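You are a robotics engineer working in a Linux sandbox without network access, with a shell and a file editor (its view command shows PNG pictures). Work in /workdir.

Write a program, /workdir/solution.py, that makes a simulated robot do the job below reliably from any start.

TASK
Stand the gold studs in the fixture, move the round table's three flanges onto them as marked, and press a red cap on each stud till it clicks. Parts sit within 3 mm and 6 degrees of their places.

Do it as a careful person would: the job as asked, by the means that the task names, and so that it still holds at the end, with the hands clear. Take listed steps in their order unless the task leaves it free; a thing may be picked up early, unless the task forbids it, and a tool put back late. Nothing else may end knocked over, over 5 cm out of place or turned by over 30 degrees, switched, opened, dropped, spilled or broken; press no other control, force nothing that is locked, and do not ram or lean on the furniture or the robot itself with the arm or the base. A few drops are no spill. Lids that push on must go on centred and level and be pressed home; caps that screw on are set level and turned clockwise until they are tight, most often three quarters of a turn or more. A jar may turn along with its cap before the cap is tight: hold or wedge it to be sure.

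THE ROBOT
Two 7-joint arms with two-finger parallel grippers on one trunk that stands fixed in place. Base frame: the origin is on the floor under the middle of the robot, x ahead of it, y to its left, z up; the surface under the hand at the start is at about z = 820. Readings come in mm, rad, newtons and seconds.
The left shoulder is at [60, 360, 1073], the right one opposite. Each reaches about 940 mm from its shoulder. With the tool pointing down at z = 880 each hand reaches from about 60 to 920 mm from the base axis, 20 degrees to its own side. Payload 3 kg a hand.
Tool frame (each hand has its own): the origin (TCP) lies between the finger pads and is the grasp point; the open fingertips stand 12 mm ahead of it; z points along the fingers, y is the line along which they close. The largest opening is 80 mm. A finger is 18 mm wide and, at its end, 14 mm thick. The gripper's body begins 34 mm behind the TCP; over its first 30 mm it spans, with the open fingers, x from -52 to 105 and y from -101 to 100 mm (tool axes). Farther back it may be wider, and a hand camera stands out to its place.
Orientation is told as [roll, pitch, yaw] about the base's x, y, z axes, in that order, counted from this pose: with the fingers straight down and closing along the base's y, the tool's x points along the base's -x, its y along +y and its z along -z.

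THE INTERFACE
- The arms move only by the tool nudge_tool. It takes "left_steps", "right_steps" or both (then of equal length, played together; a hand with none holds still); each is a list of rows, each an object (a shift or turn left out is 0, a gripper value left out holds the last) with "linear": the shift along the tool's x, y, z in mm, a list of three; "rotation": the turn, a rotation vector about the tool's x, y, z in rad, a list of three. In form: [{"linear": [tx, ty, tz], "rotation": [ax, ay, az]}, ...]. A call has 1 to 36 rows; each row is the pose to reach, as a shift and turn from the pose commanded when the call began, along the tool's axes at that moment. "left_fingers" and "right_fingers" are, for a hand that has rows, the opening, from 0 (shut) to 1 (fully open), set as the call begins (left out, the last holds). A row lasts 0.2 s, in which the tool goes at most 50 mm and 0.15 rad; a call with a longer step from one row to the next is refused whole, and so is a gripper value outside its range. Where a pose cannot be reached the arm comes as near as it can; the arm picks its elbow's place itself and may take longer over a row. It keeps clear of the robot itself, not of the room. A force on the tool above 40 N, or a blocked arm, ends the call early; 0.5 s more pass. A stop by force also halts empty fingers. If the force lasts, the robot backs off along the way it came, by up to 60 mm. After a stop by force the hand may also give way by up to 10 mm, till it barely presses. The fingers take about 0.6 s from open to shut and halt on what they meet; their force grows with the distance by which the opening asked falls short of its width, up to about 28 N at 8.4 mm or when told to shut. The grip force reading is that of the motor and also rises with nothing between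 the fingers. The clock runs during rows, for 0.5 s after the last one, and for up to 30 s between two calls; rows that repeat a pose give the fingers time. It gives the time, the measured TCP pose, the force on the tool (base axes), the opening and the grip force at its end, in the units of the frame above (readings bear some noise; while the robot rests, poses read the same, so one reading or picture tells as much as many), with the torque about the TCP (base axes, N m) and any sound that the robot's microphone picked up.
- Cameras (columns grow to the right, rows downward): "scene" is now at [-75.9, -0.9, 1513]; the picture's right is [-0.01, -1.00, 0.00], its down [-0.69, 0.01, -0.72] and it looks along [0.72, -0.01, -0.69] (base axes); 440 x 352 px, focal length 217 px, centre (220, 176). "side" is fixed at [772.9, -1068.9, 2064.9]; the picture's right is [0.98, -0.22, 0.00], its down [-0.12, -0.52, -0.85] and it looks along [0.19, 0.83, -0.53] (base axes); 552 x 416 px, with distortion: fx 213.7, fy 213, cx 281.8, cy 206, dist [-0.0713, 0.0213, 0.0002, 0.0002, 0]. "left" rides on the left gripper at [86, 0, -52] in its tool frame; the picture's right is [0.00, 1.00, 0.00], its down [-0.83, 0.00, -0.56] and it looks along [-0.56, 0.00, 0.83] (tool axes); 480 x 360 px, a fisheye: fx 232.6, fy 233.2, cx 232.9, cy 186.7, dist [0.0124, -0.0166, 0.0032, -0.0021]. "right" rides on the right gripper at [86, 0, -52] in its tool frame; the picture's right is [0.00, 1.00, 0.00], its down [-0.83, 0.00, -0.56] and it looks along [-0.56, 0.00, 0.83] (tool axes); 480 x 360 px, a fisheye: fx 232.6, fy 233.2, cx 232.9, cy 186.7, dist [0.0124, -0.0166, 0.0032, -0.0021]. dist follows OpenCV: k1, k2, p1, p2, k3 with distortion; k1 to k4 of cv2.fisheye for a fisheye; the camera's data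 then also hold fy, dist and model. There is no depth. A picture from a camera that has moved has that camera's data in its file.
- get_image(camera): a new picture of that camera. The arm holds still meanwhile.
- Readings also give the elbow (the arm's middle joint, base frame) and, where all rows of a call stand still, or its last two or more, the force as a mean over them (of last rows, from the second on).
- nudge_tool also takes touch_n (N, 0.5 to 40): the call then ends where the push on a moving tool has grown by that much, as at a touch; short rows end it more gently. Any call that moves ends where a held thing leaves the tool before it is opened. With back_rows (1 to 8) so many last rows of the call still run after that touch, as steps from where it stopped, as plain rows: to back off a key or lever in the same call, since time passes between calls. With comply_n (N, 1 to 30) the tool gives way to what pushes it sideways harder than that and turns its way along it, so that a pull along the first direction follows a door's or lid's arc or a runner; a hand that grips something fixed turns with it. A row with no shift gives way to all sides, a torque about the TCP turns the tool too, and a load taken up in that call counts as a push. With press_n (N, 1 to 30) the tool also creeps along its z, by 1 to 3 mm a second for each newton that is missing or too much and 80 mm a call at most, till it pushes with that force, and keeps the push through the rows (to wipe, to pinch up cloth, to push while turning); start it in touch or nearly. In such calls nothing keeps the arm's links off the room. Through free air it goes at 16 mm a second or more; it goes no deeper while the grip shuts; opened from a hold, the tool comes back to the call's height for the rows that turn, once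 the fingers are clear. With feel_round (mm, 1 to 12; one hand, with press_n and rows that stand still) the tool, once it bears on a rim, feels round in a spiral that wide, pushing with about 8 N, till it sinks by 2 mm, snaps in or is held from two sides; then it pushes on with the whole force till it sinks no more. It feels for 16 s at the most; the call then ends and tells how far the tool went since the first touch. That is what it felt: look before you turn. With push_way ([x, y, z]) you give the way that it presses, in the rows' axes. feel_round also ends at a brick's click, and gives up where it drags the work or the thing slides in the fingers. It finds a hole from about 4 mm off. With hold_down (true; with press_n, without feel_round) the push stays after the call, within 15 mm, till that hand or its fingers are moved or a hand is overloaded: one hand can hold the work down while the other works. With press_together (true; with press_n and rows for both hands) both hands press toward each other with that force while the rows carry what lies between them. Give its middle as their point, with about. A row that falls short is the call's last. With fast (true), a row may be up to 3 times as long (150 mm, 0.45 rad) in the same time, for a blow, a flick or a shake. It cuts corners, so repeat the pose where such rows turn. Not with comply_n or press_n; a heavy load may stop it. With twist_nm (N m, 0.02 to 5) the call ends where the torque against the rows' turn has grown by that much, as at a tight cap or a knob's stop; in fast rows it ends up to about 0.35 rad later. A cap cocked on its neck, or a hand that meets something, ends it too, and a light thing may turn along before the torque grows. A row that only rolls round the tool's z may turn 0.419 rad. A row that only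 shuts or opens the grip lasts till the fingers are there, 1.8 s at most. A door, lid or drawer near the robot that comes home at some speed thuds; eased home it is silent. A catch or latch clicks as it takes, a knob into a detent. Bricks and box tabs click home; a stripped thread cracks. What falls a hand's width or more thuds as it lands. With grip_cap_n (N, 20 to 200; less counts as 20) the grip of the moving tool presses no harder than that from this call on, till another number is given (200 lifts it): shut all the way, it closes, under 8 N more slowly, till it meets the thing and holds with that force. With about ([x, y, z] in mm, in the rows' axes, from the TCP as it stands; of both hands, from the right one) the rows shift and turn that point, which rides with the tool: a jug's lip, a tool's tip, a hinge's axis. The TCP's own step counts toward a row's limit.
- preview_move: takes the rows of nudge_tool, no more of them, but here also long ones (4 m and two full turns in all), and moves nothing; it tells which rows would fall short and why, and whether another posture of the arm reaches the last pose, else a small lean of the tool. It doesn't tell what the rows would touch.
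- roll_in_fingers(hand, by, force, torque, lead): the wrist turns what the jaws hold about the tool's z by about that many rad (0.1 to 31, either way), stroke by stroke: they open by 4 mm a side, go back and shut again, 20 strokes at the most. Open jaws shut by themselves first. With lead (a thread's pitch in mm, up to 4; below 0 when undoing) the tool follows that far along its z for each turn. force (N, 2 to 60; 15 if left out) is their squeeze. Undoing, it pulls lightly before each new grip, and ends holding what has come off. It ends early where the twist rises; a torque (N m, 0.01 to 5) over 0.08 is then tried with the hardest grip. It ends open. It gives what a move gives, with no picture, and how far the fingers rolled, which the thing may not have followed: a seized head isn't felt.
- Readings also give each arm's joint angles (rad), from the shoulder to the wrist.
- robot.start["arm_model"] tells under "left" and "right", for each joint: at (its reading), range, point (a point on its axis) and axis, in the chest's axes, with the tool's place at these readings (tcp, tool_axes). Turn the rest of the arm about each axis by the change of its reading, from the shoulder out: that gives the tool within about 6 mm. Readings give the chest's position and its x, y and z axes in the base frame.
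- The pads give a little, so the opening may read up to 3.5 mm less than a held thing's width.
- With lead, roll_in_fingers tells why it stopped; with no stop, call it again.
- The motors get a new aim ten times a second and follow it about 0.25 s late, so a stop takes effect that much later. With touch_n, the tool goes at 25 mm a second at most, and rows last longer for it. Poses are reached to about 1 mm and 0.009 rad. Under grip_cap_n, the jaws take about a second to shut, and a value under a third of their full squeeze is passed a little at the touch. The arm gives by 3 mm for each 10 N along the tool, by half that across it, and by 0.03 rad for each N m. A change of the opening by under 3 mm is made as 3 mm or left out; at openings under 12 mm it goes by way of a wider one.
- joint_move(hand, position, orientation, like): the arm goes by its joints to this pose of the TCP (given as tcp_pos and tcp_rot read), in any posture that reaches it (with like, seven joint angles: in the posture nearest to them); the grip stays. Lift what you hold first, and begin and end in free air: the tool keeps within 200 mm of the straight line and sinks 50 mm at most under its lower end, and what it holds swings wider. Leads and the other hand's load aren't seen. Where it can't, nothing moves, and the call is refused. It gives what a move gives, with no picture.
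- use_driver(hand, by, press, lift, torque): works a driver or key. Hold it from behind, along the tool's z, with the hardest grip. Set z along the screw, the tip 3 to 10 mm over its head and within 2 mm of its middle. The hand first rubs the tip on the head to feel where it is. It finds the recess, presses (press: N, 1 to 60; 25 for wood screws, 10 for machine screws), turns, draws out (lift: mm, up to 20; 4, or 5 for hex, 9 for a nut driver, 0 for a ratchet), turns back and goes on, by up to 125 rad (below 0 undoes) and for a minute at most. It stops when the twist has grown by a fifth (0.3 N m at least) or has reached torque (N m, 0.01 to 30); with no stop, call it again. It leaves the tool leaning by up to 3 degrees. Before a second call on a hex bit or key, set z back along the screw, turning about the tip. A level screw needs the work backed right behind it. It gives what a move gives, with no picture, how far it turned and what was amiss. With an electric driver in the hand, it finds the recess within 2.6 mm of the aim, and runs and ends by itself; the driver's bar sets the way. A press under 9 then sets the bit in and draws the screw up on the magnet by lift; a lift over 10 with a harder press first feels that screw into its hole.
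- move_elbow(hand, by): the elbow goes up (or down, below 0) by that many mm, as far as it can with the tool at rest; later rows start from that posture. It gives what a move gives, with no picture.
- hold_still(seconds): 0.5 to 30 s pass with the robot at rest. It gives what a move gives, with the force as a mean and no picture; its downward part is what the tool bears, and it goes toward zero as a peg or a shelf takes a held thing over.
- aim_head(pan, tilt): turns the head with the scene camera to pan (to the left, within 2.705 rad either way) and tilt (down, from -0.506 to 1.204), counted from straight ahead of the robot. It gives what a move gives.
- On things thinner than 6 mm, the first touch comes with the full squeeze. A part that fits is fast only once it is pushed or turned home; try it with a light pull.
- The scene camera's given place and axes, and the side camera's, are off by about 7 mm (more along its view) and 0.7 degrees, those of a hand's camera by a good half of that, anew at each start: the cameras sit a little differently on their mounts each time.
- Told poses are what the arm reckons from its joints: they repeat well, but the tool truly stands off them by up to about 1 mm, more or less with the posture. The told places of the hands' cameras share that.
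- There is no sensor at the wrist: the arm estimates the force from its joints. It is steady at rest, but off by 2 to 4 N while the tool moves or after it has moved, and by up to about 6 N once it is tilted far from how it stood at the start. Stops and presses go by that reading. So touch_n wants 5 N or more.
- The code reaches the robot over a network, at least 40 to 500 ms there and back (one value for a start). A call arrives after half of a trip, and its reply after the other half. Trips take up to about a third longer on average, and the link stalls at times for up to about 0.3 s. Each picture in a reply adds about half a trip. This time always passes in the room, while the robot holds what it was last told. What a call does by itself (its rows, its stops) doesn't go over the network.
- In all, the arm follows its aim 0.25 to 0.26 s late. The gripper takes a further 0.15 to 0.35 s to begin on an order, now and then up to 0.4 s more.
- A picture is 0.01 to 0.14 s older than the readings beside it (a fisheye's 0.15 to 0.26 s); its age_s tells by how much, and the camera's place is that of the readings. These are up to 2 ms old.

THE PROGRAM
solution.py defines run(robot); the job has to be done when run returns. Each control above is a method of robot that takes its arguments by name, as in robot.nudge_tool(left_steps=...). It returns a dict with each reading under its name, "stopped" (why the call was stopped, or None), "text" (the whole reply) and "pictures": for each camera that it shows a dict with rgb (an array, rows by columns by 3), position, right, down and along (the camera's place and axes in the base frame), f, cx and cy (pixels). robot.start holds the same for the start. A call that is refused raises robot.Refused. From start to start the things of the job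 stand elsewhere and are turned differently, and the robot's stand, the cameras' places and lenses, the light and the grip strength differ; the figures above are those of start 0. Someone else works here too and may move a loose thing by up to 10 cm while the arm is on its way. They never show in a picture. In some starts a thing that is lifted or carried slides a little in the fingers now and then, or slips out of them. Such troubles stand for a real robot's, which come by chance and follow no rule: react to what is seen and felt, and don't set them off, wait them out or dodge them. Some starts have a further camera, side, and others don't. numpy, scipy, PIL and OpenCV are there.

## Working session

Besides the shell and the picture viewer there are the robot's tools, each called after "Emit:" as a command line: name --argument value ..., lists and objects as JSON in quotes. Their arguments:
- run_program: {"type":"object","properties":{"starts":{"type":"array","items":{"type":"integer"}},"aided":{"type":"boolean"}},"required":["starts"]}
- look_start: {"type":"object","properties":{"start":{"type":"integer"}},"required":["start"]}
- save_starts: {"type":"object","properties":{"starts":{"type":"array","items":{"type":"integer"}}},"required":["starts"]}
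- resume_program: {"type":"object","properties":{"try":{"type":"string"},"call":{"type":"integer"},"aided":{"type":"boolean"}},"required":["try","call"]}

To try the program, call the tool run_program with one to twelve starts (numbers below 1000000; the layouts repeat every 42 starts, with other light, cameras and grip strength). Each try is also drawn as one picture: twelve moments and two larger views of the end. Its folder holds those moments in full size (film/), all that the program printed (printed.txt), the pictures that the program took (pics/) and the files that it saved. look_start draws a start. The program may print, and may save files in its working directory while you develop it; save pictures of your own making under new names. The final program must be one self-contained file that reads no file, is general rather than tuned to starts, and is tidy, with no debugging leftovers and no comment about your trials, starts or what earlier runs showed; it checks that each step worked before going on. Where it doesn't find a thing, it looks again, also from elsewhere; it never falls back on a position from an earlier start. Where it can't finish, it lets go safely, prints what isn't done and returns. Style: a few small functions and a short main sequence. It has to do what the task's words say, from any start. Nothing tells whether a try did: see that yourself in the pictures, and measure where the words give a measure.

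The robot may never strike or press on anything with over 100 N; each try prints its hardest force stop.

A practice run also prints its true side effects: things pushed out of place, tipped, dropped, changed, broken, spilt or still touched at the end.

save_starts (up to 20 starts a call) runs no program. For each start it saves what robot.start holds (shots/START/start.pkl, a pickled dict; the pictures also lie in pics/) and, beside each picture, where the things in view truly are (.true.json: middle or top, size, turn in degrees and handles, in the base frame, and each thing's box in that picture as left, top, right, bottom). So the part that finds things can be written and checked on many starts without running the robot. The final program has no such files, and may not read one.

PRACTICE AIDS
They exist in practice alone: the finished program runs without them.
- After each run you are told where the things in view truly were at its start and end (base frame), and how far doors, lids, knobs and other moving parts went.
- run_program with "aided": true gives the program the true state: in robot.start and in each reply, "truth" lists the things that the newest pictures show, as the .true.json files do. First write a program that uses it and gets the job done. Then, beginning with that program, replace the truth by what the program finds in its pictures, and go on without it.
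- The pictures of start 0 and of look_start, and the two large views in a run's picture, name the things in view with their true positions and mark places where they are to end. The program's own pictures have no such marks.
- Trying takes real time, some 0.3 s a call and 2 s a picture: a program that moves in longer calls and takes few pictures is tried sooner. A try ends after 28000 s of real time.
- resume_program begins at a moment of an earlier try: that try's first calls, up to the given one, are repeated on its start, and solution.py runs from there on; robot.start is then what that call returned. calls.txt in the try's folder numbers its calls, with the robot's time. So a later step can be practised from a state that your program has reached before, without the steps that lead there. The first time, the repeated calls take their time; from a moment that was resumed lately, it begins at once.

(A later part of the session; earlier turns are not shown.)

```bash
cd /workdir && cat src/c_view.py src/d_station.py src/e_parts.py
```

```text
# ---------------------------------------------------------------- pictures

def colour_map(rgb, grey, colour):
    """How much each pixel has of a colour."""
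    smooth = cv2.GaussianBlur((rgb / grey).astype(np.float32), (0, 0), 0.6)
    if colour in ("light", "dark"):
        return smooth.mean(2) * (1 if colour == "light" else -1)
    red, green, blue = np.moveaxis(smooth, 2, 0) / (smooth.max(2) + 0.35)
    warm, yellow = red - green, green - blue
    if colour == "steel":
        return np.clip(14 * (blue - red), -0.7, 1.3)
    return np.clip({"gold": np.minimum(3.5 * yellow + 7 * np.minimum(warm, 0), 5.5 * yellow - 4 * warm),
                    "red": 2.4 * warm - 5 * abs(yellow),
                    "warm": 3.2 * (red - blue),
                    "ruddy": warm / np.maximum(red - blue, 0.1),
                    "blue": 3.5 * (blue - red)}[colour], 0, 1)


def first_hits(eye, rays, prisms):
    """How far each ray goes before it meets a prism; these are plain blocks and posts."""
    depth = np.full(len(rays), 3000, np.float32)
    for x, y, half_x, half_y, yaw, radius, bottom, top in prisms:
        start = ((eye - [x, y, (bottom + top) / 2]) @ spin(yaw)).astype(np.float32)
        way = (rays @ spin(yaw) + 1e-7).T.astype(np.float32)
        middle = -start[:, None] / way
        half = np.float32([[half_x + radius], [half_y + radius], [(top - bottom) / 2]]) / abs(way)
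        if radius:
            level = way[0] ** 2 + way[1] ** 2
            middle[0] = -(start[:2] @ way[:2]) / level
            half[0] = np.sqrt(np.maximum(middle[0] ** 2 - (start[:2] @ start[:2] - radius ** 2) / level, 0))
        enters, leaves = (middle - half).max(0), (middle + half).min(0)
        depth = np.where((0 < enters) & (enters < leaves), np.minimum(depth, enters), depth)
    return depth


class View:
    """A picture from a hand's fisheye camera."""

    def __init__(self, picture, arm):
        self.tcp, self.tool, self.width = arm.pose[:3], arm.axes, arm.width
        self.focal, self.middle = np.array([picture["f"], picture["fy"]]), np.array([picture["cx"], picture["cy"]])
        self.lens = np.r_[picture["dist"][::-1], 1]
        self.rgb, self.depth, self.prisms, self.maps = picture["rgb"], None, None, {}
        self.remount(arm.mount)
        grey = np.median(cv2.blur(self.rgb.astype(np.float32), (2, 2))[self.free], 0)
        arm.casts.append(grey / grey.mean())
        usual = np.median(arm.casts, 0)
        self.grey = grey.mean() * np.clip(arm.casts[-1], usual - 0.02, usual + 0.02)

    def remount(self, mount):
        """Corrects the camera's nominal place by a shift and a turn in its own axes."""
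        self.eye = self.tcp + self.tool @ (CAMERA + mount[:3] @ CAMERA_AXES)
        self.axes = Rotation.from_rotvec(mount[3:]).as_matrix().T @ CAMERA_AXES @ self.tool.T
        free = np.zeros(self.rgb.shape[:2], np.uint8)
        cv2.circle(free, tuple(map(int, self.middle)), int(1.06 * self.focal[0]), 1, -1)
        finger, levels = FINGER + [0, self.width / 2, 0], np.unique(FINGER[:, 2])
        for piece, pair in product((finger, finger * [1, -1, 1]), zip(levels, levels[1:])):
            self.cover(free, piece[np.isin(piece[:, 2], pair)] @ self.tool.T + self.tcp)
        palm = self.project(box_skin((21, 21), (-150, 150), (-37, -37), 10) @ self.tool.T + self.tcp)
        cv2.fillPoly(free, [np.vstack([palm, palm[::-1] + [0, 200]]).astype(np.int32)], 0)
        self.free = cv2.erode(free, np.ones((3, 3), np.uint8), borderValue=0) > 0

    def furnish(self, prisms):
        """Works out how far each pixel sees; it is 0 where the hand or the lens's rim is in the way."""
        height, width = self.free.shape
        pixels = np.mgrid[0.5:height:2, 0.5:width:2][::-1].reshape(2, -1).T
        depth = first_hits(self.eye, self.rays(pixels), prisms).reshape(height // 2, width // 2)
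        self.depth, self.prisms = cv2.resize(depth, (width, height)) * self.free, prisms
        return self

    def cover(self, mask, points):
        cv2.fillConvexPoly(mask, cv2.convexHull(self.project(points).round().astype(np.int32)), 0)

    def project(self, points):
        local = (points - self.eye) @ self.axes.T
        aside = np.maximum(np.hypot(local[..., 0], local[..., 1]), 1e-9)
        angle = np.minimum(np.arctan2(aside, local[..., 2]), 1.5)
        return self.middle + self.focal * local[..., :2] * (angle * np.polyval(self.lens, angle ** 2) / aside)[..., None]

    def rays(self, pixels):
        flat = (pixels - self.middle) / self.focal
        angle = bent = np.minimum(norm(flat, axis=-1, keepdims=True), 1.5)
        for _ in range(5):
            angle = bent / np.polyval(self.lens, angle ** 2)
        return np.concatenate([unit(flat) * np.sin(angle), np.cos(angle)], -1) @ self.axes

    def map(self, colour):
        if colour not in self.maps:
            self.maps[colour] = colour_map(self.rgb, self.grey, colour)
        return self.maps[colour]

    def sample(self, colour, points, hiding=True):
        """The colour at points in space; not a number where they are hidden."""
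        pixels = self.project(points).reshape(len(points), -1, 2).astype(np.float32)
        values = cv2.remap(self.map(colour), pixels, None, cv2.INTER_LINEAR, borderValue=np.nan)
        if hiding:
            depth = cv2.remap(self.depth, pixels, None, cv2.INTER_NEAREST)
            values[norm(points - self.eye, axis=-1).reshape(depth.shape) > depth + 7] = np.nan
        return values.reshape(points.shape[:-1])

    def edge_shifts(self, colour, points, normals, reach):
        """For outline points: how many pixels along their normals the colour falls most steeply, and by how much."""
        pixel = norm(points - self.eye, axis=1) / self.focal[0]
        steps = np.arange(-reach - 1.5, reach + 1.6, 0.5)
        profile = self.sample(colour, points[:, None] + (pixel[:, None] * steps)[..., None] * normals[:, None], False)
        falls = np.nan_to_num(profile[:, :-4] - profile[:, 4:])
        best = 1 + np.argmax(falls[:, 1:-1] * (1 - 0.4 * (steps[3:-3] / reach) ** 2), 1)
        before, fall, after = (falls[np.arange(len(best)), best + k] for k in (-1, 0, 1))
        fraction = np.clip((after - before) / (2 * np.maximum(2 * fall - before - after, 1e-6)), -1, 1)
        return steps[best + 2] + 0.5 * fraction, fall

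    def blobs(self, colour, parts):
        """The patches of a colour that the parts do not explain: where each one's ray ends, and its area in mm²."""
        unexplained = np.ones(self.free.shape, np.uint8)
        for part in parts:
            self.cover(unexplained, part.points())
        mask = (self.map(colour) > 0.6) & (0 < self.depth) & (self.depth < 450)
        _, _, sizes, middles = cv2.connectedComponentsWithStats(mask & cv2.erode(unexplained, np.ones((5, 5), np.uint8)))
        for size, (u, v) in zip(sizes[1:, cv2.CC_STAT_AREA], middles[1:]):
            depth = self.depth[round(v), round(u)]
            if size > 10 and depth > 0:
                yield self.eye + depth * self.rays(np.array([u, v])), size * (depth / self.focal[0]) ** 2


# ---------------------------------------------------------------- the station, measured from the round table's axis

FIXTURE_X, SEATS_Y = -240.0, (150.0, 25.0, -100.0)
LANDMARKS = [("light", -277.4, -262.2, y - 37.3, y + 37.3, 824.4) for y in SEATS_Y] + [
    ("dark", -140.6, -119.6, -294.5, -205.5, 860.5), ("light", -275.0, -195.0, -501.0, -337.0, 828.0)]
BAR = ("light", -261.1, -218.9, -161.2, 211.4, BAR_TOP)
PAD = np.array([[9.5, 1.5, 8.7], [9.5, 8.8, 8.7], [9.5, 8.8, -5.4], [-9.5, 8.8, -5.4], [-9.5, 1.5, -5.4]])
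FURNITURE = [
    block(-510, 2000, -2000, 2000, BENCH),
    post(0, 0, TABLE_RADIUS, TABLE_TOP, 876), post(0, 0, 72, 876), block(-90, 90, -90, 90, 830),        # round table
    *(post(x, y, 6.5, 839) for x, y in product((-78, 78), repeat=2)),
    post(0, 0, 30, 891.5, 880), *([*(spin(turn) @ [x, y, 0])[:2], 14, 4, turn + 57 * np.sign(y * (128 - x)), 0, 880, 891]
                                  for turn, x, y in product(range(0, 360, 90), (100, 156), (-38, 38))),
    [130, -130, 42, 11, -45, 0, 906, 917], post(109, -109, 9, 975, 902), post(156, -156, 25, 990),       # its sensor
    [135, -135, 35, 8, -45, 0, 915, 995],
    block(-278, -205, -161, 211, 824), block(-261, -219, -161, 211, BAR_TOP),                           # fixture
    block(-227.5, -112.5, -311, -188.5, 860), post(-184, -284, 13, 871), post(-184, -223, 14, 868),     # control box
    [-184, -223, 16, 4.5, 45, 0, 700, 883], block(-145, -124, -329, -170, 823), block(-216, -194, -329, -170, 823),
    [-81, -237, 32, 3.5, 4, 0, 700, 824], [0, -227, 51, 4, 10, 0, 700, 824],                            # its cable
    post(-105, -405, 45, 870), block(-275, -195, -501, -337, 828),                                      # cup, plate
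    block(-15, 200, -470, -280, 856), block(8, 60, -456, -382, 865), block(55, 200, -465, -285, 869),   # scale
    block(-90, -20, -620, -475, 830), block(-95, -50, -730, -640, 850),                                 # bolts, gauge
    block(-135, -55, -885, -765, 858), block(0, 200, -900, -520, 1150), block(-270, 200, 225, 450, 865),     # test rig, trays
]


class Station:
    """Where the station stands."""

    def __init__(self, origin, yaw):
        self.origin, self.yaw = origin, yaw

    def point(self, *local):
        return self.origin + np.stack(np.broadcast_arrays(*local), -1) @ spin(self.yaw).T

    def local(self, points):
        return (points - self.origin) @ spin(self.yaw)

    def prisms(self):
        prisms = np.array(FURNITURE, float)
        prisms[:, :2] = self.point(prisms[:, 0], prisms[:, 1], 0)[:, :2]
        prisms[:, 4] += self.yaw
        return prisms


def spot_station(view):
    """Searches a picture for the landmarks together: the best match's score, and the station that it gives."""
    best = (0, None)
    for yaw in range(-12, 13, 2):
        score = 0
        for colour, x0, x1, y0, y1, z in LANDMARKS:
            pattern = np.pad(np.ones((round((x1 - x0) / 2.5), round((y1 - y0) / 2.5)), np.float32), [(2, 2), (5, 5)])
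            xs = 500 + (x0 + x1) / 2 + 2.5 * (np.arange(240 + len(pattern)) - (len(pattern) - 1) / 2)
            ys = -250 + (y0 + y1) / 2 + 2.5 * (np.arange(380 + len(pattern.T)) - (len(pattern.T) - 1) / 2)
            plan = np.nan_to_num(abs(view.sample(colour, Station(np.zeros(3), yaw).point(xs[:, None], ys, z))), nan=1)
            plan[::2, ::2] += 0.1
            score = score + cv2.matchTemplate(plan, pattern, cv2.TM_CCOEFF_NORMED) * (1 if colour == "light" else -1)
        row, column = np.unravel_index(score.argmax(), score.shape)
        if score.max() / len(LANDMARKS) > best[0]:
            best = score.max() / len(LANDMARKS), Station(spin(yaw) @ [500 + 2.5 * row, -250 + 2.5 * column, 0], yaw)
    return best


def outline(corners, eye):
    """Points along a line through the corners, and the normals to their right as the eye sees them."""
    sides = [(np.linspace(a, b, int(norm(b - a) / 10) + 6)[1:-1], b - a) for a, b in zip(corners, corners[1:])]
    return np.vstack([points for points, _ in sides]), np.vstack([unit(np.cross(way, eye - points)) for points, way in sides])


def edge_rows(view, colour, points, normals, reach, station=None):
    """One equation for each edge point: how the mount and the station move it, its offset in pixels, and a weight."""
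    shifts, falls = view.edge_shifts(colour, points, normals, reach)
    rows = np.c_[-normals @ view.axes.T, -np.cross(points - view.eye, normals) @ view.axes.T, np.zeros((len(points), 3))]
    if station:
        rows[:, 6:] = np.c_[normals[:, :2], np.radians(np.cross(points - station.origin, normals)[:, 2])]
    return np.c_[rows * view.focal[0] / norm(points - view.eye, axis=1, keepdims=True), shifts, np.clip(falls / 0.25, 0, 1)]


def pad_rows(view, reach):
    pad = PAD + [0, view.width / 2, 0]
    return np.vstack([edge_rows(view, "dark", *outline(corners @ view.tool.T + view.tcp, view.eye), reach)
                      for corners in (pad[::-1], pad * [1, -1, 1])]) * ([1] * 10 + [5])


def landmark_rows(view, station, reach):
    found = [np.zeros((0, 11))]
    for colour, x0, x1, y0, y1, z in LANDMARKS + [BAR]:
        points, normals = outline(station.point(np.r_[x0, x1, x1, x0, x0], np.r_[y0, y0, y1, y1, y0], z), view.eye)
        seen = np.isfinite(view.sample(colour, points)) & (norm(points - view.eye, axis=1) < 350)
        if seen.any():
            found.append(edge_rows(view, colour, points[seen], normals[seen], reach, station))
    return np.vstack(found)


def robust_step(found, stiffness, offset):
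    """Least squares that lets outliers go; each unknown is also tied, by its stiffness, to where it began."""
    rows, shifts, weights, step = found[:, :9], found[:, 9], found[:, 10], np.zeros(9)
    for scale in (4, 2, 1, 1):
        trust = weights / (1 + ((rows @ step - shifts) / scale) ** 2)
        step = np.linalg.solve((rows.T * trust) @ rows + np.diag(stiffness), (rows.T * trust) @ shifts - stiffness * offset)
    return step


def calibrate(arm, views, station):
    """Fits the camera's mount and the station's place to the finger pads and the landmarks.

    Gives the station as this arm sees it, and the share of the edge points that agree."""
    for pads, marks in zip((18, 9, 4, 3, 3, 3, 3, 3, 3, 3, 2, 2), (0, 0, 0, 14, 12, 10, 8, 6, 4, 3, 2, 2)):
        found = [pad_rows(view, pads) for view in views]
        found += [landmark_rows(view.furnish(station.prisms()) if marks in (14, 4) else view, station, marks)
                  for view in views if marks]
        found = np.vstack(found)
        step = robust_step(found, np.repeat([0.1, 1e5 if 0 < marks < 9 else 1e8, 0.01], 3), np.r_[arm.mount, 0, 0, 0])
        arm.mount, station = arm.mount + step[:6], Station(station.origin + [*step[6:8], 0], station.yaw + step[8])
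        for view in views:
            view.remount(arm.mount)
    return station, np.mean((abs(found[:, 9]) < 1) & (found[:, 10] > 0.3))


# ---------------------------------------------------------------- parts

def rod(radius, ends, levels):
    return np.vstack([ring(radius, 10) @ spin(18.0 * level) + z * UP for level, z in enumerate(np.linspace(*ends, levels))])


def flange_outline(offset):
    """Points round a flange and round its middle hole, moved out of the metal by the offset."""
    normals = heading(np.r_[0:61.1:30.5, 61.1, 61.1, 61.1, 61.1, 75.5])
    quarter = np.array([[46.0, 0, 0]]) * np.r_[1, 1, 1, 0.75, 0.5, 0.25, 0, 0][:, None]
    quarter = quarter + normals * (35.5 + offset - quarter[:, :1] * 22.5 / 46)
    quarters = [quarter * [x, y, 1] for x, y in product((1, -1), repeat=2)]
    return np.vstack(quarters + [ring(22.5 - offset, 16)])


COLOURS = {"stud": "gold", "cap": "red", "brass": "warm", "copper": "warm", "blue": "blue", "rake": "steel"}
FLANGES = ("brass", "copper", "blue")
PLATE = np.vstack([flange_outline(0) + 3 * UP, flange_outline(0) - 3 * UP])
SKINS = {"stud": np.vstack([rod(9, (15.5, 18.5), 2), rod(5, (-18.5, 10), 5)]), "cap": rod(7, (-12, 12), 4),
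         "rake": np.vstack([PLATE] + [rod(5, (-31, -8), 4) + [x, 0, 0] for x in (-46, 46)]), **dict.fromkeys(FLANGES, PLATE)}
DIAMETER, LYING = {"stud": 10, "cap": 14}, {"stud": -97, "cap": -90}
POSTURES = {kind: ((0, [0]), (pitch, range(0, 360, 20))) for kind, pitch in LYING.items()}
OFFSETS = np.array([-1.1, -3.0, 1.1, 3.0])
ROUND_OUTLINES = {      # along the axis, radius, and angle round the axis, counted from across the line of sight
    "stud": np.array([*product((-16, -10, -4, 2, 8), [5], (0, 180)), *product([-18.5], [4.6], (-50, -90, -130)),
                      *product([18.5], [9], range(10, 171, 26)), *product([15.5], [9], (-12, -38, -142, -168))]),
    "cap": np.array([*product((-10, -5, 0, 5, 10), [7], (0, 180)), *product([12], [7], range(30, 151, 30)),
                     *product([-12], [7], range(-150, -29, 30))])}


def flat_outlines(kind, poses, eye):
    """Points just inside and just outside the outline of a flange; only the rake's top face shows its colour."""
    points = placed(flange_outline(0), poses)
    normals = placed(flange_outline(1), poses) - points
    points = points + 3 * UP * np.sign(np.sum(normals * (points - eye), -1, keepdims=True) + 1e6 * (kind == "rake"))
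    return np.concatenate([points + offset * normals for offset in OFFSETS], 1)


def round_outlines(kind, poses, eye):
    """Points just inside and just outside the outline that a round part shows to the eye."""
    along, radius, angle = ROUND_OUTLINES[kind].T[..., None]
    axis, sight = tool_axes(poses)[:, None, :, 2], unit(poses[:, None, :3] - eye)
    across = unit(np.cross(axis, sight))
    upward, sideways = np.cross(sight, across) * np.sin(np.radians(angle)), across * np.cos(np.radians(angle))
    rim = np.cross(axis, across) * np.sign(np.sum(axis * sight, -1, keepdims=True)) * np.sin(np.radians(angle))
    points = poses[:, None, :3] + along * axis + radius * (sideways + rim)
    points[..., 2] = np.maximum(points[..., 2], BAR_TOP * (poses[:, 2:3] > BAR_TOP + 12))       # a pocket hides a stud's foot
    return np.concatenate([points + offset * (sideways + upward) for offset in OFFSETS], 1)


class Part:
    """A loose part, with a pose like a hand's: it stands at pitch 0, and lying, its foot points along the yaw."""

    def __init__(self, kind, pose):
        self.kind, self.pose, self.flat = kind, pose, kind not in POSTURES

    @property
    def centre(self):
        return self.pose[:3]

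    @property
    def lying(self):
        return 45 < abs(self.pose[4]) < 135

    @property
    def standing(self):
        return abs(self.pose[4]) <= 45

    def points(self):
        return placed(SKINS[self.kind], self.pose)

    def prisms(self):
        (x, y, z, yaw), top = self.pose[:4], self.points()[:, 2].max()
        if self.flat:
            studs = [post(*(self.centre + end * heading(yaw))[:2], 5, top) for end in (-46, 46) if self.kind == "rake"]
            return [[x, y, half, 0, yaw, radius, z - 15, z + 3] for half, radius in ((0, 35.5), (25, 25), (46, 13))] + studs
        if self.kind == "cap":
            return [[x, y, 12, 7, yaw, 0, 700, top] if self.lying else post(x, y, 7, top)]
        if self.lying:
            return [[x, y, 18.5, 5, yaw, 0, 700, z + 6], [*placed(17 * UP[None], self.pose)[0, :2], 2, 9, yaw, 0, 700, top]]
        return [post(x, y, 9, z - 15), post(x, y, 5, top)]

    def contrast(self, view, poses):
        """For each pose and outline point: how much more of the part's colour is inside than outside."""
        points = (flat_outlines if self.flat else round_outlines)(self.kind, poses, view.eye)
        inside, outside = np.split(view.sample(COLOURS[self.kind], points), 2, 1)
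        if self.kind == "rake":     # steel has little colour, so a step in brightness counts too
            within, without = np.split(view.sample("light", points), 2, 1)
            inside = inside + np.minimum(3 * abs(within - without) / (within + without + 0.1), 0.5)
        return inside - outside

    def choose(self, views, poses):
        """Takes the pose that matches best, of those that are not sunk into the bench."""
        poses = poses[placed(SKINS[self.kind][::3], poses)[..., 2].min(1) > BENCH - 1.5]
        scores = sum(np.nan_to_num(self.contrast(view, poses) - 0.2).mean(1) for view in views)
        self.pose = poses[np.argmax(scores)]
        return scores.max()

    def fit(self, views, free=False):
        """Moves the pose to the best match nearby; only a free fit changes the height and the pitch."""
        steps = [3, 3, 3 * free, 4 if self.flat else 12 * self.lying, 5 * (free and self.lying), 0]
        moves = np.array(list(product(*([0, -step, step] if step else [0] for step in steps))))
        for scale in (1, 1, 0.5, 0.5, 0.25, 0.25, 0.12, 0.12, 0.06):
            score = self.choose(views, self.pose + scale * moves)
        return score

    def land(self, views):
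        """Lowers a part that seems to float over the bench along a line of sight, if it matches about as well there."""
        drops = np.arange(0, 15, 0.5)
        drop = drops[np.argmin(gap(self.points() - drops[:, None, None] * UP, widened(views[0].prisms, 2), 1).min(1) > 0.2)]
        if drop > 2 and self.points()[:, 2].min() - drop < BAR_TOP - 5:
            floating, score = self.pose, self.choose(views, self.pose[None])
            sights = self.centre - [view.eye for view in views]
            self.choose(views, shifted(self.pose, drop * sights / -sights[:, 2:]))
            if self.fit(views) < 0.85 * score:
                self.pose = floating

    def settle(self, views):
        """A part that seems to be all but at rest on the bench or on the round table is taken to be so."""
        self.land(views)
        resting = pose_at(self.centre, self.pose[3], LYING[self.kind] if self.lying else self.pose[4])
        resting[2] += BENCH - placed(SKINS[self.kind], resting)[:, 2].min()
        if self.flat and self.centre[2] > 880:
            resting[2] = np.clip(self.centre[2], TABLE_TOP + 3.5, TABLE_TOP + 6)
        if abs(resting[2] - self.pose[2]) < (5 if self.flat else 2.2):
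            self.pose = resting
            self.fit(views)

    def shade(self, views, colour, points):
        """The colour at points of the part, given in its own frame, in all the views that show them."""
        values = np.hstack([view.sample(colour, placed(points, self.pose)) for view in views])
        return values[np.isfinite(values)]

    def orient(self, view):
        """Turns a cap's pose end for end if a close view shows its dark bore at the other end than its foot."""
        facing = tool_axes(self.pose)[:, 2] @ unit(view.eye - self.centre)
        end = self.shade([view], "light", np.vstack([ring(4, 12), ring(2, 8)]) + 12 * np.sign(facing) * UP)
        if self.kind == "cap" and abs(facing) > 0.72 and norm(view.eye - self.centre) < 150 and len(end) > 15:
            if (np.percentile(end, 10) < 0.6 * np.percentile(end, 90)) != (facing > 0):
                self.pose = pose_at(self.centre, self.pose[3] + 180, -180 - self.pose[4] if self.lying else 180 - self.pose[4])

    def support(self, views):
        """How much of the part is in sight, summed over the views, and how well that much matches."""
        contrast = np.hstack([self.contrast(view, self.pose[None])[0] for view in views])
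        seen = np.isfinite(contrast)
        return seen.mean() * len(views), contrast[seen].sum() / max(seen.sum(), 1)

    def shows_in(self, views):
        seen, match = self.support(views)
        if seen < 0.35 or match < 0.4:
            return False
        if COLOURS[self.kind] == "warm":
            return (np.percentile(self.shade(views, "ruddy", flange_outline(-5)), 75) > 0.42) == (self.kind == "copper")
        return True


def grid(reach, step):
    return np.array([[x, y, 0] for x, y in product(np.arange(-reach, reach + 1, step), repeat=2)])


def best_views(views, kind, centre):
    """The nearest views that show the place; flat parts must not be seen too much from the side."""
    flat = kind not in POSTURES
    views = [view for view in views if np.isfinite(view.sample("light", centre + ring(30 if flat else 8))).mean() > 0.4
             and norm(view.eye - centre) < 450 and unit(view.eye - centre)[2] > 0.42 * flat]
    return sorted(views, key=lambda view: norm(view.eye - centre))[:4]


def best_part(kind, views, centres):
    """The part of this kind, about one of the centres, that matches the views best."""
    found = []
    for pitch, yaws in POSTURES.get(kind, [(0, range(0, 180, 10))]):
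        part = Part(kind, None)
        part.choose(views[:3], np.vstack([pose_at(centres, yaw, pitch) for yaw in yaws]))
        found.append((part.fit(views, free=len(views) > 1), part))
    part = max(found, key=lambda pair: pair[0])[1]
    part.settle(views)
    return part


def discover(kind, views, known, allowed):
    """The parts of a kind that the views show, besides the known ones, at allowed places; the surest come first."""
    found, flat = [], kind not in POSTURES
    for view in views:
        for spot, area in view.blobs(COLOURS[kind], known + found):
            back = (view.eye - spot) / (view.eye - spot)[2]
            near = best_views(views, kind, spot + 7 * back)
            if area < (500 if flat else 40) or not allowed(kind, spot) or not near:
                continue
            rises = [6 if spot[2] > BAR_TOP + 5 else 3] if flat else [1, 7, 13, 19, 25]
            part = best_part(kind, near, np.vstack([spot + rise * back + (grid(30, 6) if flat else grid(8, 4)) for rise in rises]))
            if part.shows_in(near) and allowed(kind, part.centre) and all(
                    norm(part.centre - other.centre) > (30 if other.flat and flat else 10) for other in known + found):
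                found.append(part)
    return sorted(found, key=lambda part: -np.prod(part.support(best_views(views, kind, part.centre) or views)))
```

```bash
cd /workdir && cat src/f_cell.py src/g_look.py src/h_grip.py
```

```text
# ---------------------------------------------------------------- moving about

class Cell:
    """The robot, and what it knows of its surroundings."""

    def __init__(self, robot):
        self.robot = robot
        self.arms = self.left, self.right = Arm(robot, "left"), Arm(robot, "right")
        self.station, self.seats, self.parts = None, {}, []
        self.rake, self.rake_home, self.pushes = None, None, []
        self.focus, self.inspected, self.setbacks, self.chance = None, None, 0, np.random.default_rng(0)

    def all(self, *kinds):
        return [part for part in self.parts if part.kind in kinds]

    def obstacles(self, *ignored):
        return np.vstack([self.station.prisms()] + [part.prisms() for part in self.parts if part not in ignored])

    def route(self, arm, start, goal):
        """The lowest way between two poses, each free from above, that keeps the hand and its load clear."""
        skin, prisms = np.vstack([hand_skin(arm.width), arm.load()]), self.obstacles()
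        ways = [[start, goal]] + [[pose_at([*start[:2], z], *start[3:]), pose_at([*goal[:2], z], *goal[3:])]
                                  for z in max(start[2], goal[2]) + np.arange(0, 400, 15)]
        for first, last in ways:
            if room(skin, between(first, last, 14, 7), prisms, 15).min() > 14:
                corners = [start, first, last, goal]
                return [b for a, b in zip(corners, corners[1:]) if norm(a - b) > 0.1] or [goal]
        raise Trouble("there is no free way")

    def routes(self, arm, goal):
        """The direct route, then one that turns the hand where the arm is at ease."""
        yield self.route(arm, arm.pose, goal)
        easy = arm.shoulder + 520 * heading(bearing(goal[:3] - arm.shoulder)) - 70 * UP
        stops = [arm.pose, pose_at(easy, *arm.pose[3:]), pose_at(easy, *goal[3:]), goal]
        yield [pose for start, end in zip(stops, stops[1:]) for pose in self.route(arm, start, end)]

    def park(self, arm):
        """Puts the empty hand up out of the way, with the arm in its easy posture."""
        if not arm.parked:
            raised = shifted(arm.pose, max(1010 - arm.pose[2], 0) * UP)
            uncrossed = shifted(raised, [0, arm.sign * max(-150 - arm.sign * raised[1], 0), 0])
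            arm.nudge(trace([arm.pose, raised, uncrossed], 40, 7))
            like = [-0.35, -0.6, 0, 2.55, 0, 1.15, -0.35]
            arm.note(self.robot.joint_move(hand=arm.side, position=arm.rest[:3].tolist(), orientation=[0, 0, 0], like=like),
                     arm.rest)

    def try_travel(self, arm, path):
        """Goes to the start of the path if the arm can get there and follow it."""
        self.park(self.right if arm is self.left else self.left)
        for route in self.routes(arm, path[0]):
            if arm.can_follow([*route, *path[1:]]):
                arm.move(*route)
                return True
        return False

    def ranked(self, arms, poses, costs):
        """Arm, pose and the pose's number, from the easiest on; after setbacks the order is stirred."""
        options = []
        for arm in arms:
            wound, strain = arm.wound(poses), arm.strain(poses)
            totals = costs + strain + 0.04 * abs(wound[:, 3] - arm.pose[3]) + 15 * arm.parked
            totals += self.chance.normal(0, 3 * self.setbacks, len(poses))
            options += [(totals[k], arm, wound[k], k) for k in np.flatnonzero(strain < 100)]
        return [option[1:] for option in sorted(options, key=lambda option: option[0])]

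    def begin(self, options):
        """Travels to the first of the options (arm, path, ...) that the arm can follow, and gives it; else None."""
        refused = []
        for option in options:
            arm, path = option[:2]
            if not any(other is arm and norm((path[-1] - pose) / [5, 5, 5, 1, 0.7, 1]) < 18 for other, pose in refused):
                if self.try_travel(arm, path):
                    return option
                refused.append((arm, path[-1]))
            if len(refused) > 10:
                break
        return None


# ---------------------------------------------------------------- looking

NEEDED = {"brass": 1, "copper": 1, "blue": 1, "stud": 6, "cap": 6}
SURVEY = {      # place in the station, yaw, elevation and distance of each picture
    "left": [(-250, 30, 830, 75, 55, 200), (-230, 20, 840, 0, 68, 200), (-30, 80, 895, 20, 60, 200),
             (-30, -80, 895, -30, 60, 200), (-110, 0, 895, -170, 85, 200), (-235, -120, 840, -90, 58, 200),
             (-150, 5, 830, -2, 30, 215), (-143, -46, 830, 18, 30, 215), (-124, -84, 830, 34, 30, 215)],
    "right": [(-240, -270, 830, 0, 65, 220), (-105, -270, 830, 90, 75, 230), (-110, -330, 830, 175, 72, 220),
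              (-160, -520, 830, 175, 72, 220), (-240, -500, 830, 0, 65, 220), (-170, -420, 830, -70, 65, 230)]}


def look(cell, arm):
    return arm.look().furnish(cell.station.prisms())


def look_at(cell, arms, target, yaw=None, elevation=55, distance=190, earlier=()):
    """A picture of the target from about the given direction, away from the earlier views; None if there is none."""
    turn, slope, pitch = combinations(np.arange(-180, 180, 30), np.unique([elevation, 22, 32, 45, 65]), np.arange(-30, 46, 15))
    yaws = turn + (yaw or 0)
    ways = UP * np.sin(np.radians(slope))[:, None] - heading(yaws) * np.cos(np.radians(slope))[:, None]
    poses = pose_at(target + distance * ways, yaws, pitch)
    poses[:, :3] -= tool_axes(poses) @ CAMERA
    good = (slope - pitch >= 40) & (slope - pitch <= 88) & (first_hits(target, ways, widened(cell.station.prisms(), 3)) > distance)
    for view in earlier:
        good &= ways @ unit(view.eye - target) < 0.9
    good[good] = clear(hand_skin(max(arm.width for arm in arms)), poses[good], cell.obstacles(), 8)
    costs = 2 * abs(slope - elevation) + 0.5 * abs(pitch) + abs(turn) * (yaw is not None)
    option = cell.begin((arm, [pose]) for arm, pose, _ in cell.ranked(arms, poses[good], costs[good]))
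    return option and look(cell, option[0])


def allowed(station, kind, point):
    """Whether a part of the job can be there; spare parts and brass fittings lie elsewhere."""
    x, y, z = station.local(point)
    if np.hypot(x, y) < TABLE_RADIUS and z > 880:
        return kind in FLANGES
    return (z < 890 and -510 < x < -20 and -760 < y < 450 and gap(point, station.prisms()) > -4
            and not (x > -275 and y > 220 or x > -100 and y < -630))


def review(cell, views):
    """Brings what is known of the parts up to date with the views."""
    for part in cell.all(*NEEDED):
        near = [view for view in best_views(views, part.kind, part.centre) if norm(view.eye - part.centre) < 270]
        if near and not covered(cell, part) and part.support(near)[0] > 0.7:
            part.fit(near, free=len(near) > 1)
            part.settle(near)
            if not part.shows_in(near):
                cell.parts.remove(part)
    for kind in lacking(cell):
        found = discover(kind, views, cell.parts, lambda *place: allowed(cell.station, *place))
        cell.parts += found[:NEEDED[kind] - len(cell.all(kind))]


def covered(cell, part):
    """Whether a stud has a flange or a cap on it."""
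    return part.kind == "stud" and any(
        other.centre[2] > BAR_TOP and norm(other.centre[:2] - part.centre[:2]) < (50 if other.flat else 5)
        for other in cell.all("cap", *FLANGES))


def lacking(cell):
    return [kind for kind, count in NEEDED.items() if len(cell.all(kind)) < count]


def look_round(cell, target, count=2):
    views = []
    for _ in range(count):
        views += filter(None, [look_at(cell, cell.arms, target, earlier=views)])
    review(cell, views)
    return views


def take_pictures(cell, arm):
    views = [look_at(cell, [arm], cell.station.point(x, y, z), *direction) for x, y, z, *direction in SURVEY[arm.side]]
    return [view for view in views if view]


def find_station(cell):
    """Finds the station roughly, from high above."""
    cell.park(cell.right)
    for x, y in ((480, 180), (560, 60), (480, 300), (420, 60)):
        cell.left.move(pose_at([x, y, 1150], 0))
        score, station = spot_station(cell.left.look().furnish([block(-2000, 2000, -2000, 2000, BENCH)]))
        if score > 0.35:
            return station
    raise Trouble("the fixture was not found")


def lettering(word):
    """A word as it looks on a label, at two pixels a millimetre."""
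    ink = cv2.putText(np.zeros((80, 400), np.uint8), word.upper(), (10, 60), cv2.FONT_HERSHEY_SIMPLEX, 2, 255, 7)
    x, y, width, height = cv2.boundingRect(ink)
    ink = cv2.resize(ink[y:y + height, x:x + width], (20 * len(word), 21), interpolation=cv2.INTER_AREA)
    return cv2.GaussianBlur(np.pad(-ink.astype(np.float32), [(0, 0), (66 - 10 * len(word),) * 2]), (0, 0), 1)


def read_labels(station, views):
    """Which flange each seat of the fixture is marked for: the seat's y for each kind."""
    scores = {}
    for y, kind in product(SEATS_Y, FLANGES):
        label = station.point(np.arange(-262, -277, -0.5)[:, None], y + np.arange(36, -36, -0.5), 824.4)
        plans = (view.sample("light", label) for view in views)
        scores[kind, y] = max((cv2.matchTemplate(plan, lettering(kind), cv2.TM_CCOEFF_NORMED).max()
                               for plan in plans if np.isfinite(plan).all()), default=0)
    return dict(max((list(zip(FLANGES, ys)) for ys in permutations(SEATS_Y)), key=lambda pairs: sum(map(scores.get, pairs))))


def survey(cell):
    """Measures the station and both cameras, reads the labels, and finds the parts."""
    cell.station, views = find_station(cell), []
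    for arm in cell.arms:
        pictures, station = take_pictures(cell, arm), cell.station
        for _ in range(3):
            station, share = calibrate(arm, pictures, station)
            if share > 0.75:
                break
        else:
            raise Trouble("the station was not made out")
        if arm is cell.left:
            cell.station = station
        arm.bias = cell.station.point(-220, -300, 0) - station.point(-220, -300, 0)
        arm.pose[:3] += arm.bias
        for view in pictures:
            view.tcp = view.tcp + arm.bias
            view.remount(arm.mount)
        views += [view.furnish(cell.station.prisms()) for view in pictures]
    cell.seats = read_labels(cell.station, views)
    review(cell, views)
    search(cell, views)


def unseen(cell, place, views):
    """Whether a lacking part could be at the place without showing well in any of the views."""
    return any(allowed(cell.station, kind, place) and all(norm(view.eye - place) > 250 for view in best_views(views, kind, place))
               for kind in lacking(cell))


def search(cell, views=()):
    """Looks for lacking parts at the places that the views do not show well, the nearest first."""
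    x, y = combinations(np.arange(-490, -30, 25), np.arange(-740, 300, 25))
    floor = cell.station.point(x, y, 843 - 14 * (abs(x - FIXTURE_X) > 25))
    top = cell.station.point(*ring(115, 8)[:, :2].T, TABLE_TOP + 6)
    places = np.vstack([top, floor[gap(floor, cell.station.prisms()) > 0]])
    likely = cell.station.point(-180, -150, 830) if cell.focus is None else cell.focus
    while lacking(cell):
        places = [place for place in places if unseen(cell, place, views)]
        if not places:
            raise Trouble(f"not all parts were found ({', '.join(lacking(cell))})")
        nearest = min(places, key=lambda place: norm(place - likely))
        places, views = [place for place in places if norm(place - nearest) > 30], look_round(cell, nearest)


# ---------------------------------------------------------------- gripping

PITCHES = (0, 6, -6, 12, -12, 17, 22, -24, -33, 30, 38, 45, 53)
TIPPING_PITCH = -30


def tip_drop(pitch):
    """How far the fingers' lowest corner is below the TCP."""
    return 12.5 * np.cos(np.radians(pitch)) + 9 * abs(np.sin(np.radians(pitch)))


def grips(anchor, width, span, yaws, pitches, depths, slides=(0,), cost=0):
    """Ways to pinch a line through the anchor: rows of pose, width and cost.

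    The line reaches span[0] along the yaw and span[1] up, both ways. The fingers end at a depth below the anchor, and
    the anchor is a slide ahead of the TCP. Grips that get little of the line between the pads cost more."""
    yaw, pitch, depth, slide = combinations(yaws, pitches, depths, slides)
    poses = pose_at(anchor - heading(yaw) * slide[:, None] + UP * (tip_drop(pitch) - depth)[:, None], yaw, pitch)
    line = (span[0] * heading(yaw) + span[1] * UP)[:, None] * np.linspace(-1, 1, 25)[:, None]
    x, _, z = np.moveaxis((anchor + line - poses[:, None, :3]) @ tool_axes(poses), -1, 0)
    held = np.minimum(np.mean((abs(x) < 8.5) & (z > -7) & (z < 11), 1) * 2 * max(span), 16)
    costs = cost + 0.3 * abs(pitch) + 2 * (16 - held) + 0.5 * abs(slide) + abs(depth - depths[0])
    return np.c_[poses, np.full(len(yaw), width), costs][held > 5]


def top_grips(part):
    """Grips straight from above on a standing stud or cap."""
    return grips(part.centre, DIAMETER[part.kind], (0, 12), np.arange(0, 360 * part.standing, 15), [0], [3.5])


def tipping_grips(part):
    """Grips from which the wrist can tip a lying part onto its foot, or lay down a cap that is upside down."""
    yaws, slide = ([part.pose[3]], 6 if part.kind == "cap" else 9) if part.lying else (np.arange(0, 360, 30), 2)
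    return grips(part.centre, DIAMETER[part.kind], (12, 0), yaws, [TIPPING_PITCH], [5.7], [slide], cost=-70)


def wall_grips(part, angles=(90, 270), sides=(-90,), pitches=(0,)):
    """Grips on a flange with one finger in its middle hole, at angles from its long axis; it tapers toward its ends."""
    rows = []
    for angle in angles:
        taper = np.radians(max(abs(angle % 180 - 90) - 29, 0))
        width, yaw = np.round((35.5 + 9 * np.sin(taper)) / np.cos(taper) - 18.8), part.pose[3] + angle
        rows.append(grips(part.centre + 3 * UP + (18.8 + width / 2) * heading(yaw), width, (9, 0), yaw - np.array(sides), pitches,
                          (7.2, 6, 5.3, 4.7, 3.5), cost=0.4 * abs(angle % 180 - 90) + 70 * taper))
    return np.vstack(rows)


def any_grips(part):
    """All grips by which a part can be carried; a slanting one turns a lying part as the fingers shut."""
    if part.flat:
        return wall_grips(part, np.r_[41:140:7, 221:320:7], (90, -90), PITCHES)
    rows = [] if part.standing else [tipping_grips(part)]
    if not part.lying:
        return np.vstack(rows + [grips(part.centre, DIAMETER[part.kind], (0, 12), np.arange(0, 360, 10), PITCHES,
                                       (3.5, -3, -9, 10), (0, 4, -4, 8, -8))])
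    for slant in np.arange(-82.5, 91, 7.5):
        across = 2 * abs((part.points() - part.centre) @ heading(part.pose[3] + slant + 90)).max()
        rows.append(grips(part.centre, np.ceil(across / 2) * 2 if slant else DIAMETER[part.kind], (11 - abs(slant) / 22, 0),
                          part.pose[3] + slant + np.r_[0, 180], PITCHES, (5.7, 4.3, 3), np.arange(-9, 10, 3),
                          cost=min(abs(slant), 110 - abs(slant))))
    return np.vstack(rows)


def way_in(goal, opening, prisms, load, load_prisms):
    """A path from high up, by a point close by, to the goal, that is free for the hand and for the load; or None."""
    back, least = heading(goal[3]) * np.sign(goal[4]), min(room(load, goal, load_prisms), 0.5) - 0.3
    for slope in np.radians([90, 78, 62, 45, 28] if goal[4] else [90]):
        near = shifted(goal, 42 * (UP * np.sin(slope) + back * np.cos(slope)))
        poses = trace([goal, near, shifted(near, 60 * UP)], 4)
        if clear(hand_skin(opening), poses, prisms, 0.9).all() and clear(load, poses, load_prisms, least).all():
            return [shifted(near, 45 * UP), near, goal]
    return None


def approaches(cell, part, rows, arms, margin):
    """The grips that keep the margin to all sides, the best first: arm, path, opening and the width to expect."""
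    others = cell.obstacles(part)
    prisms = widened(others if part.kind in FLANGES else cell.obstacles(), margin - 0.9)
    poses, (widths, costs) = np.tile(rows[:, :-2], (2, 1)), np.tile(rows[:, -2:], (2, 1)).T
    snug = np.arange(len(poses)) >= len(rows)
    openings, costs = widths + np.where(snug, max(3 + 2 * margin, 3.5), 15), costs + 12 * snug
    free = np.zeros(len(poses), bool)
    for width, opening in set(zip(widths, openings)):
        some = np.flatnonzero((widths == width) & (openings == opening))
        some = some[clear(hand_skin(opening), poses[some], prisms, 0.9)]
        free[some] = clear(hand_skin(width)[:2 * len(FINGER)], poses[some], widened(others, min(margin, 0)), 0.9)
    best = np.flatnonzero(free)[np.argsort(costs[free])[:4000]]
    tight = ~clear(hand_skin(20), poses[best], widened(others[1:], margin + 3), 0.9)
    for arm, pose, k in cell.ranked(arms, poses[best], costs[best] + 20 * tight)[:300]:
        load, opening = (part.points() - pose[:3]) @ tool_axes(pose), openings[best[k]]
        path = way_in(pose, opening, prisms, load, widened(others, min(margin - 2.4, 0)))
        if path:
            yield arm, path, opening, widths[best[k]]


def confirm(cell, part, view):
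    """Fits a part to a close view of it, unless it is hidden there; raises Trouble if it is not in its place."""
    if part.support([view])[0] > 0.4:
        part.fit([view])
        if not part.shows_in([view]):
            cell.parts.remove(part)
            raise Trouble(f"a {part.kind} is not where it was")
        part.orient(view)


def pick(cell, part, choices, arms, margin=2.4):
    """Picks the part up by the best of the grips that `choices` gives; the arm that has it, or None if none can."""
    for _ in range(4):
        option = cell.begin(approaches(cell, part, choices(part), arms, margin))
        if not option:
            return None
        (arm, (_, near, goal), opening, width), planned, cell.focus = option, part.pose, part.centre
        if opening != arm.opening:
            arm.fingers(opening)
        arm.move(near)
        confirm(cell, part, look(cell, arm))
        turn = part.pose[3] - planned[3]
        shift = part.centre + spin(turn) @ (goal - planned)[:3] - goal[:3]
        if norm(shift) < 2.2 and abs(turn) < (1.5 if part is cell.rake else 8) and part.pose[4] == planned[4]:
            grasp(cell, arm, part, shifted(goal, shift), width)
            return arm
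    raise Trouble(f"a {part.kind} was not made out")


def grasp(cell, arm, part, goal, width):
    with arm.visit(goal):
        if norm(arm.pose[:3] - goal[:3]) > 3.5:
            raise Trouble(f"the hand met something on its way to a {part.kind}")
        opening = arm.opening
        arm.fingers(0)
        if not DIAMETER.get(part.kind, min(width, 17)) - 4 < arm.width < width + 2.5:
            arm.fingers(opening)
            raise Trouble(f"the fingers missed a {part.kind}")
        if not part.flat and arm.width < DIAMETER[part.kind] + 2:
            part.pose[3] += wrap(2 * (goal[3] - part.pose[3])) / 2
        cell.parts.remove(part)
        arm.take(part)
```

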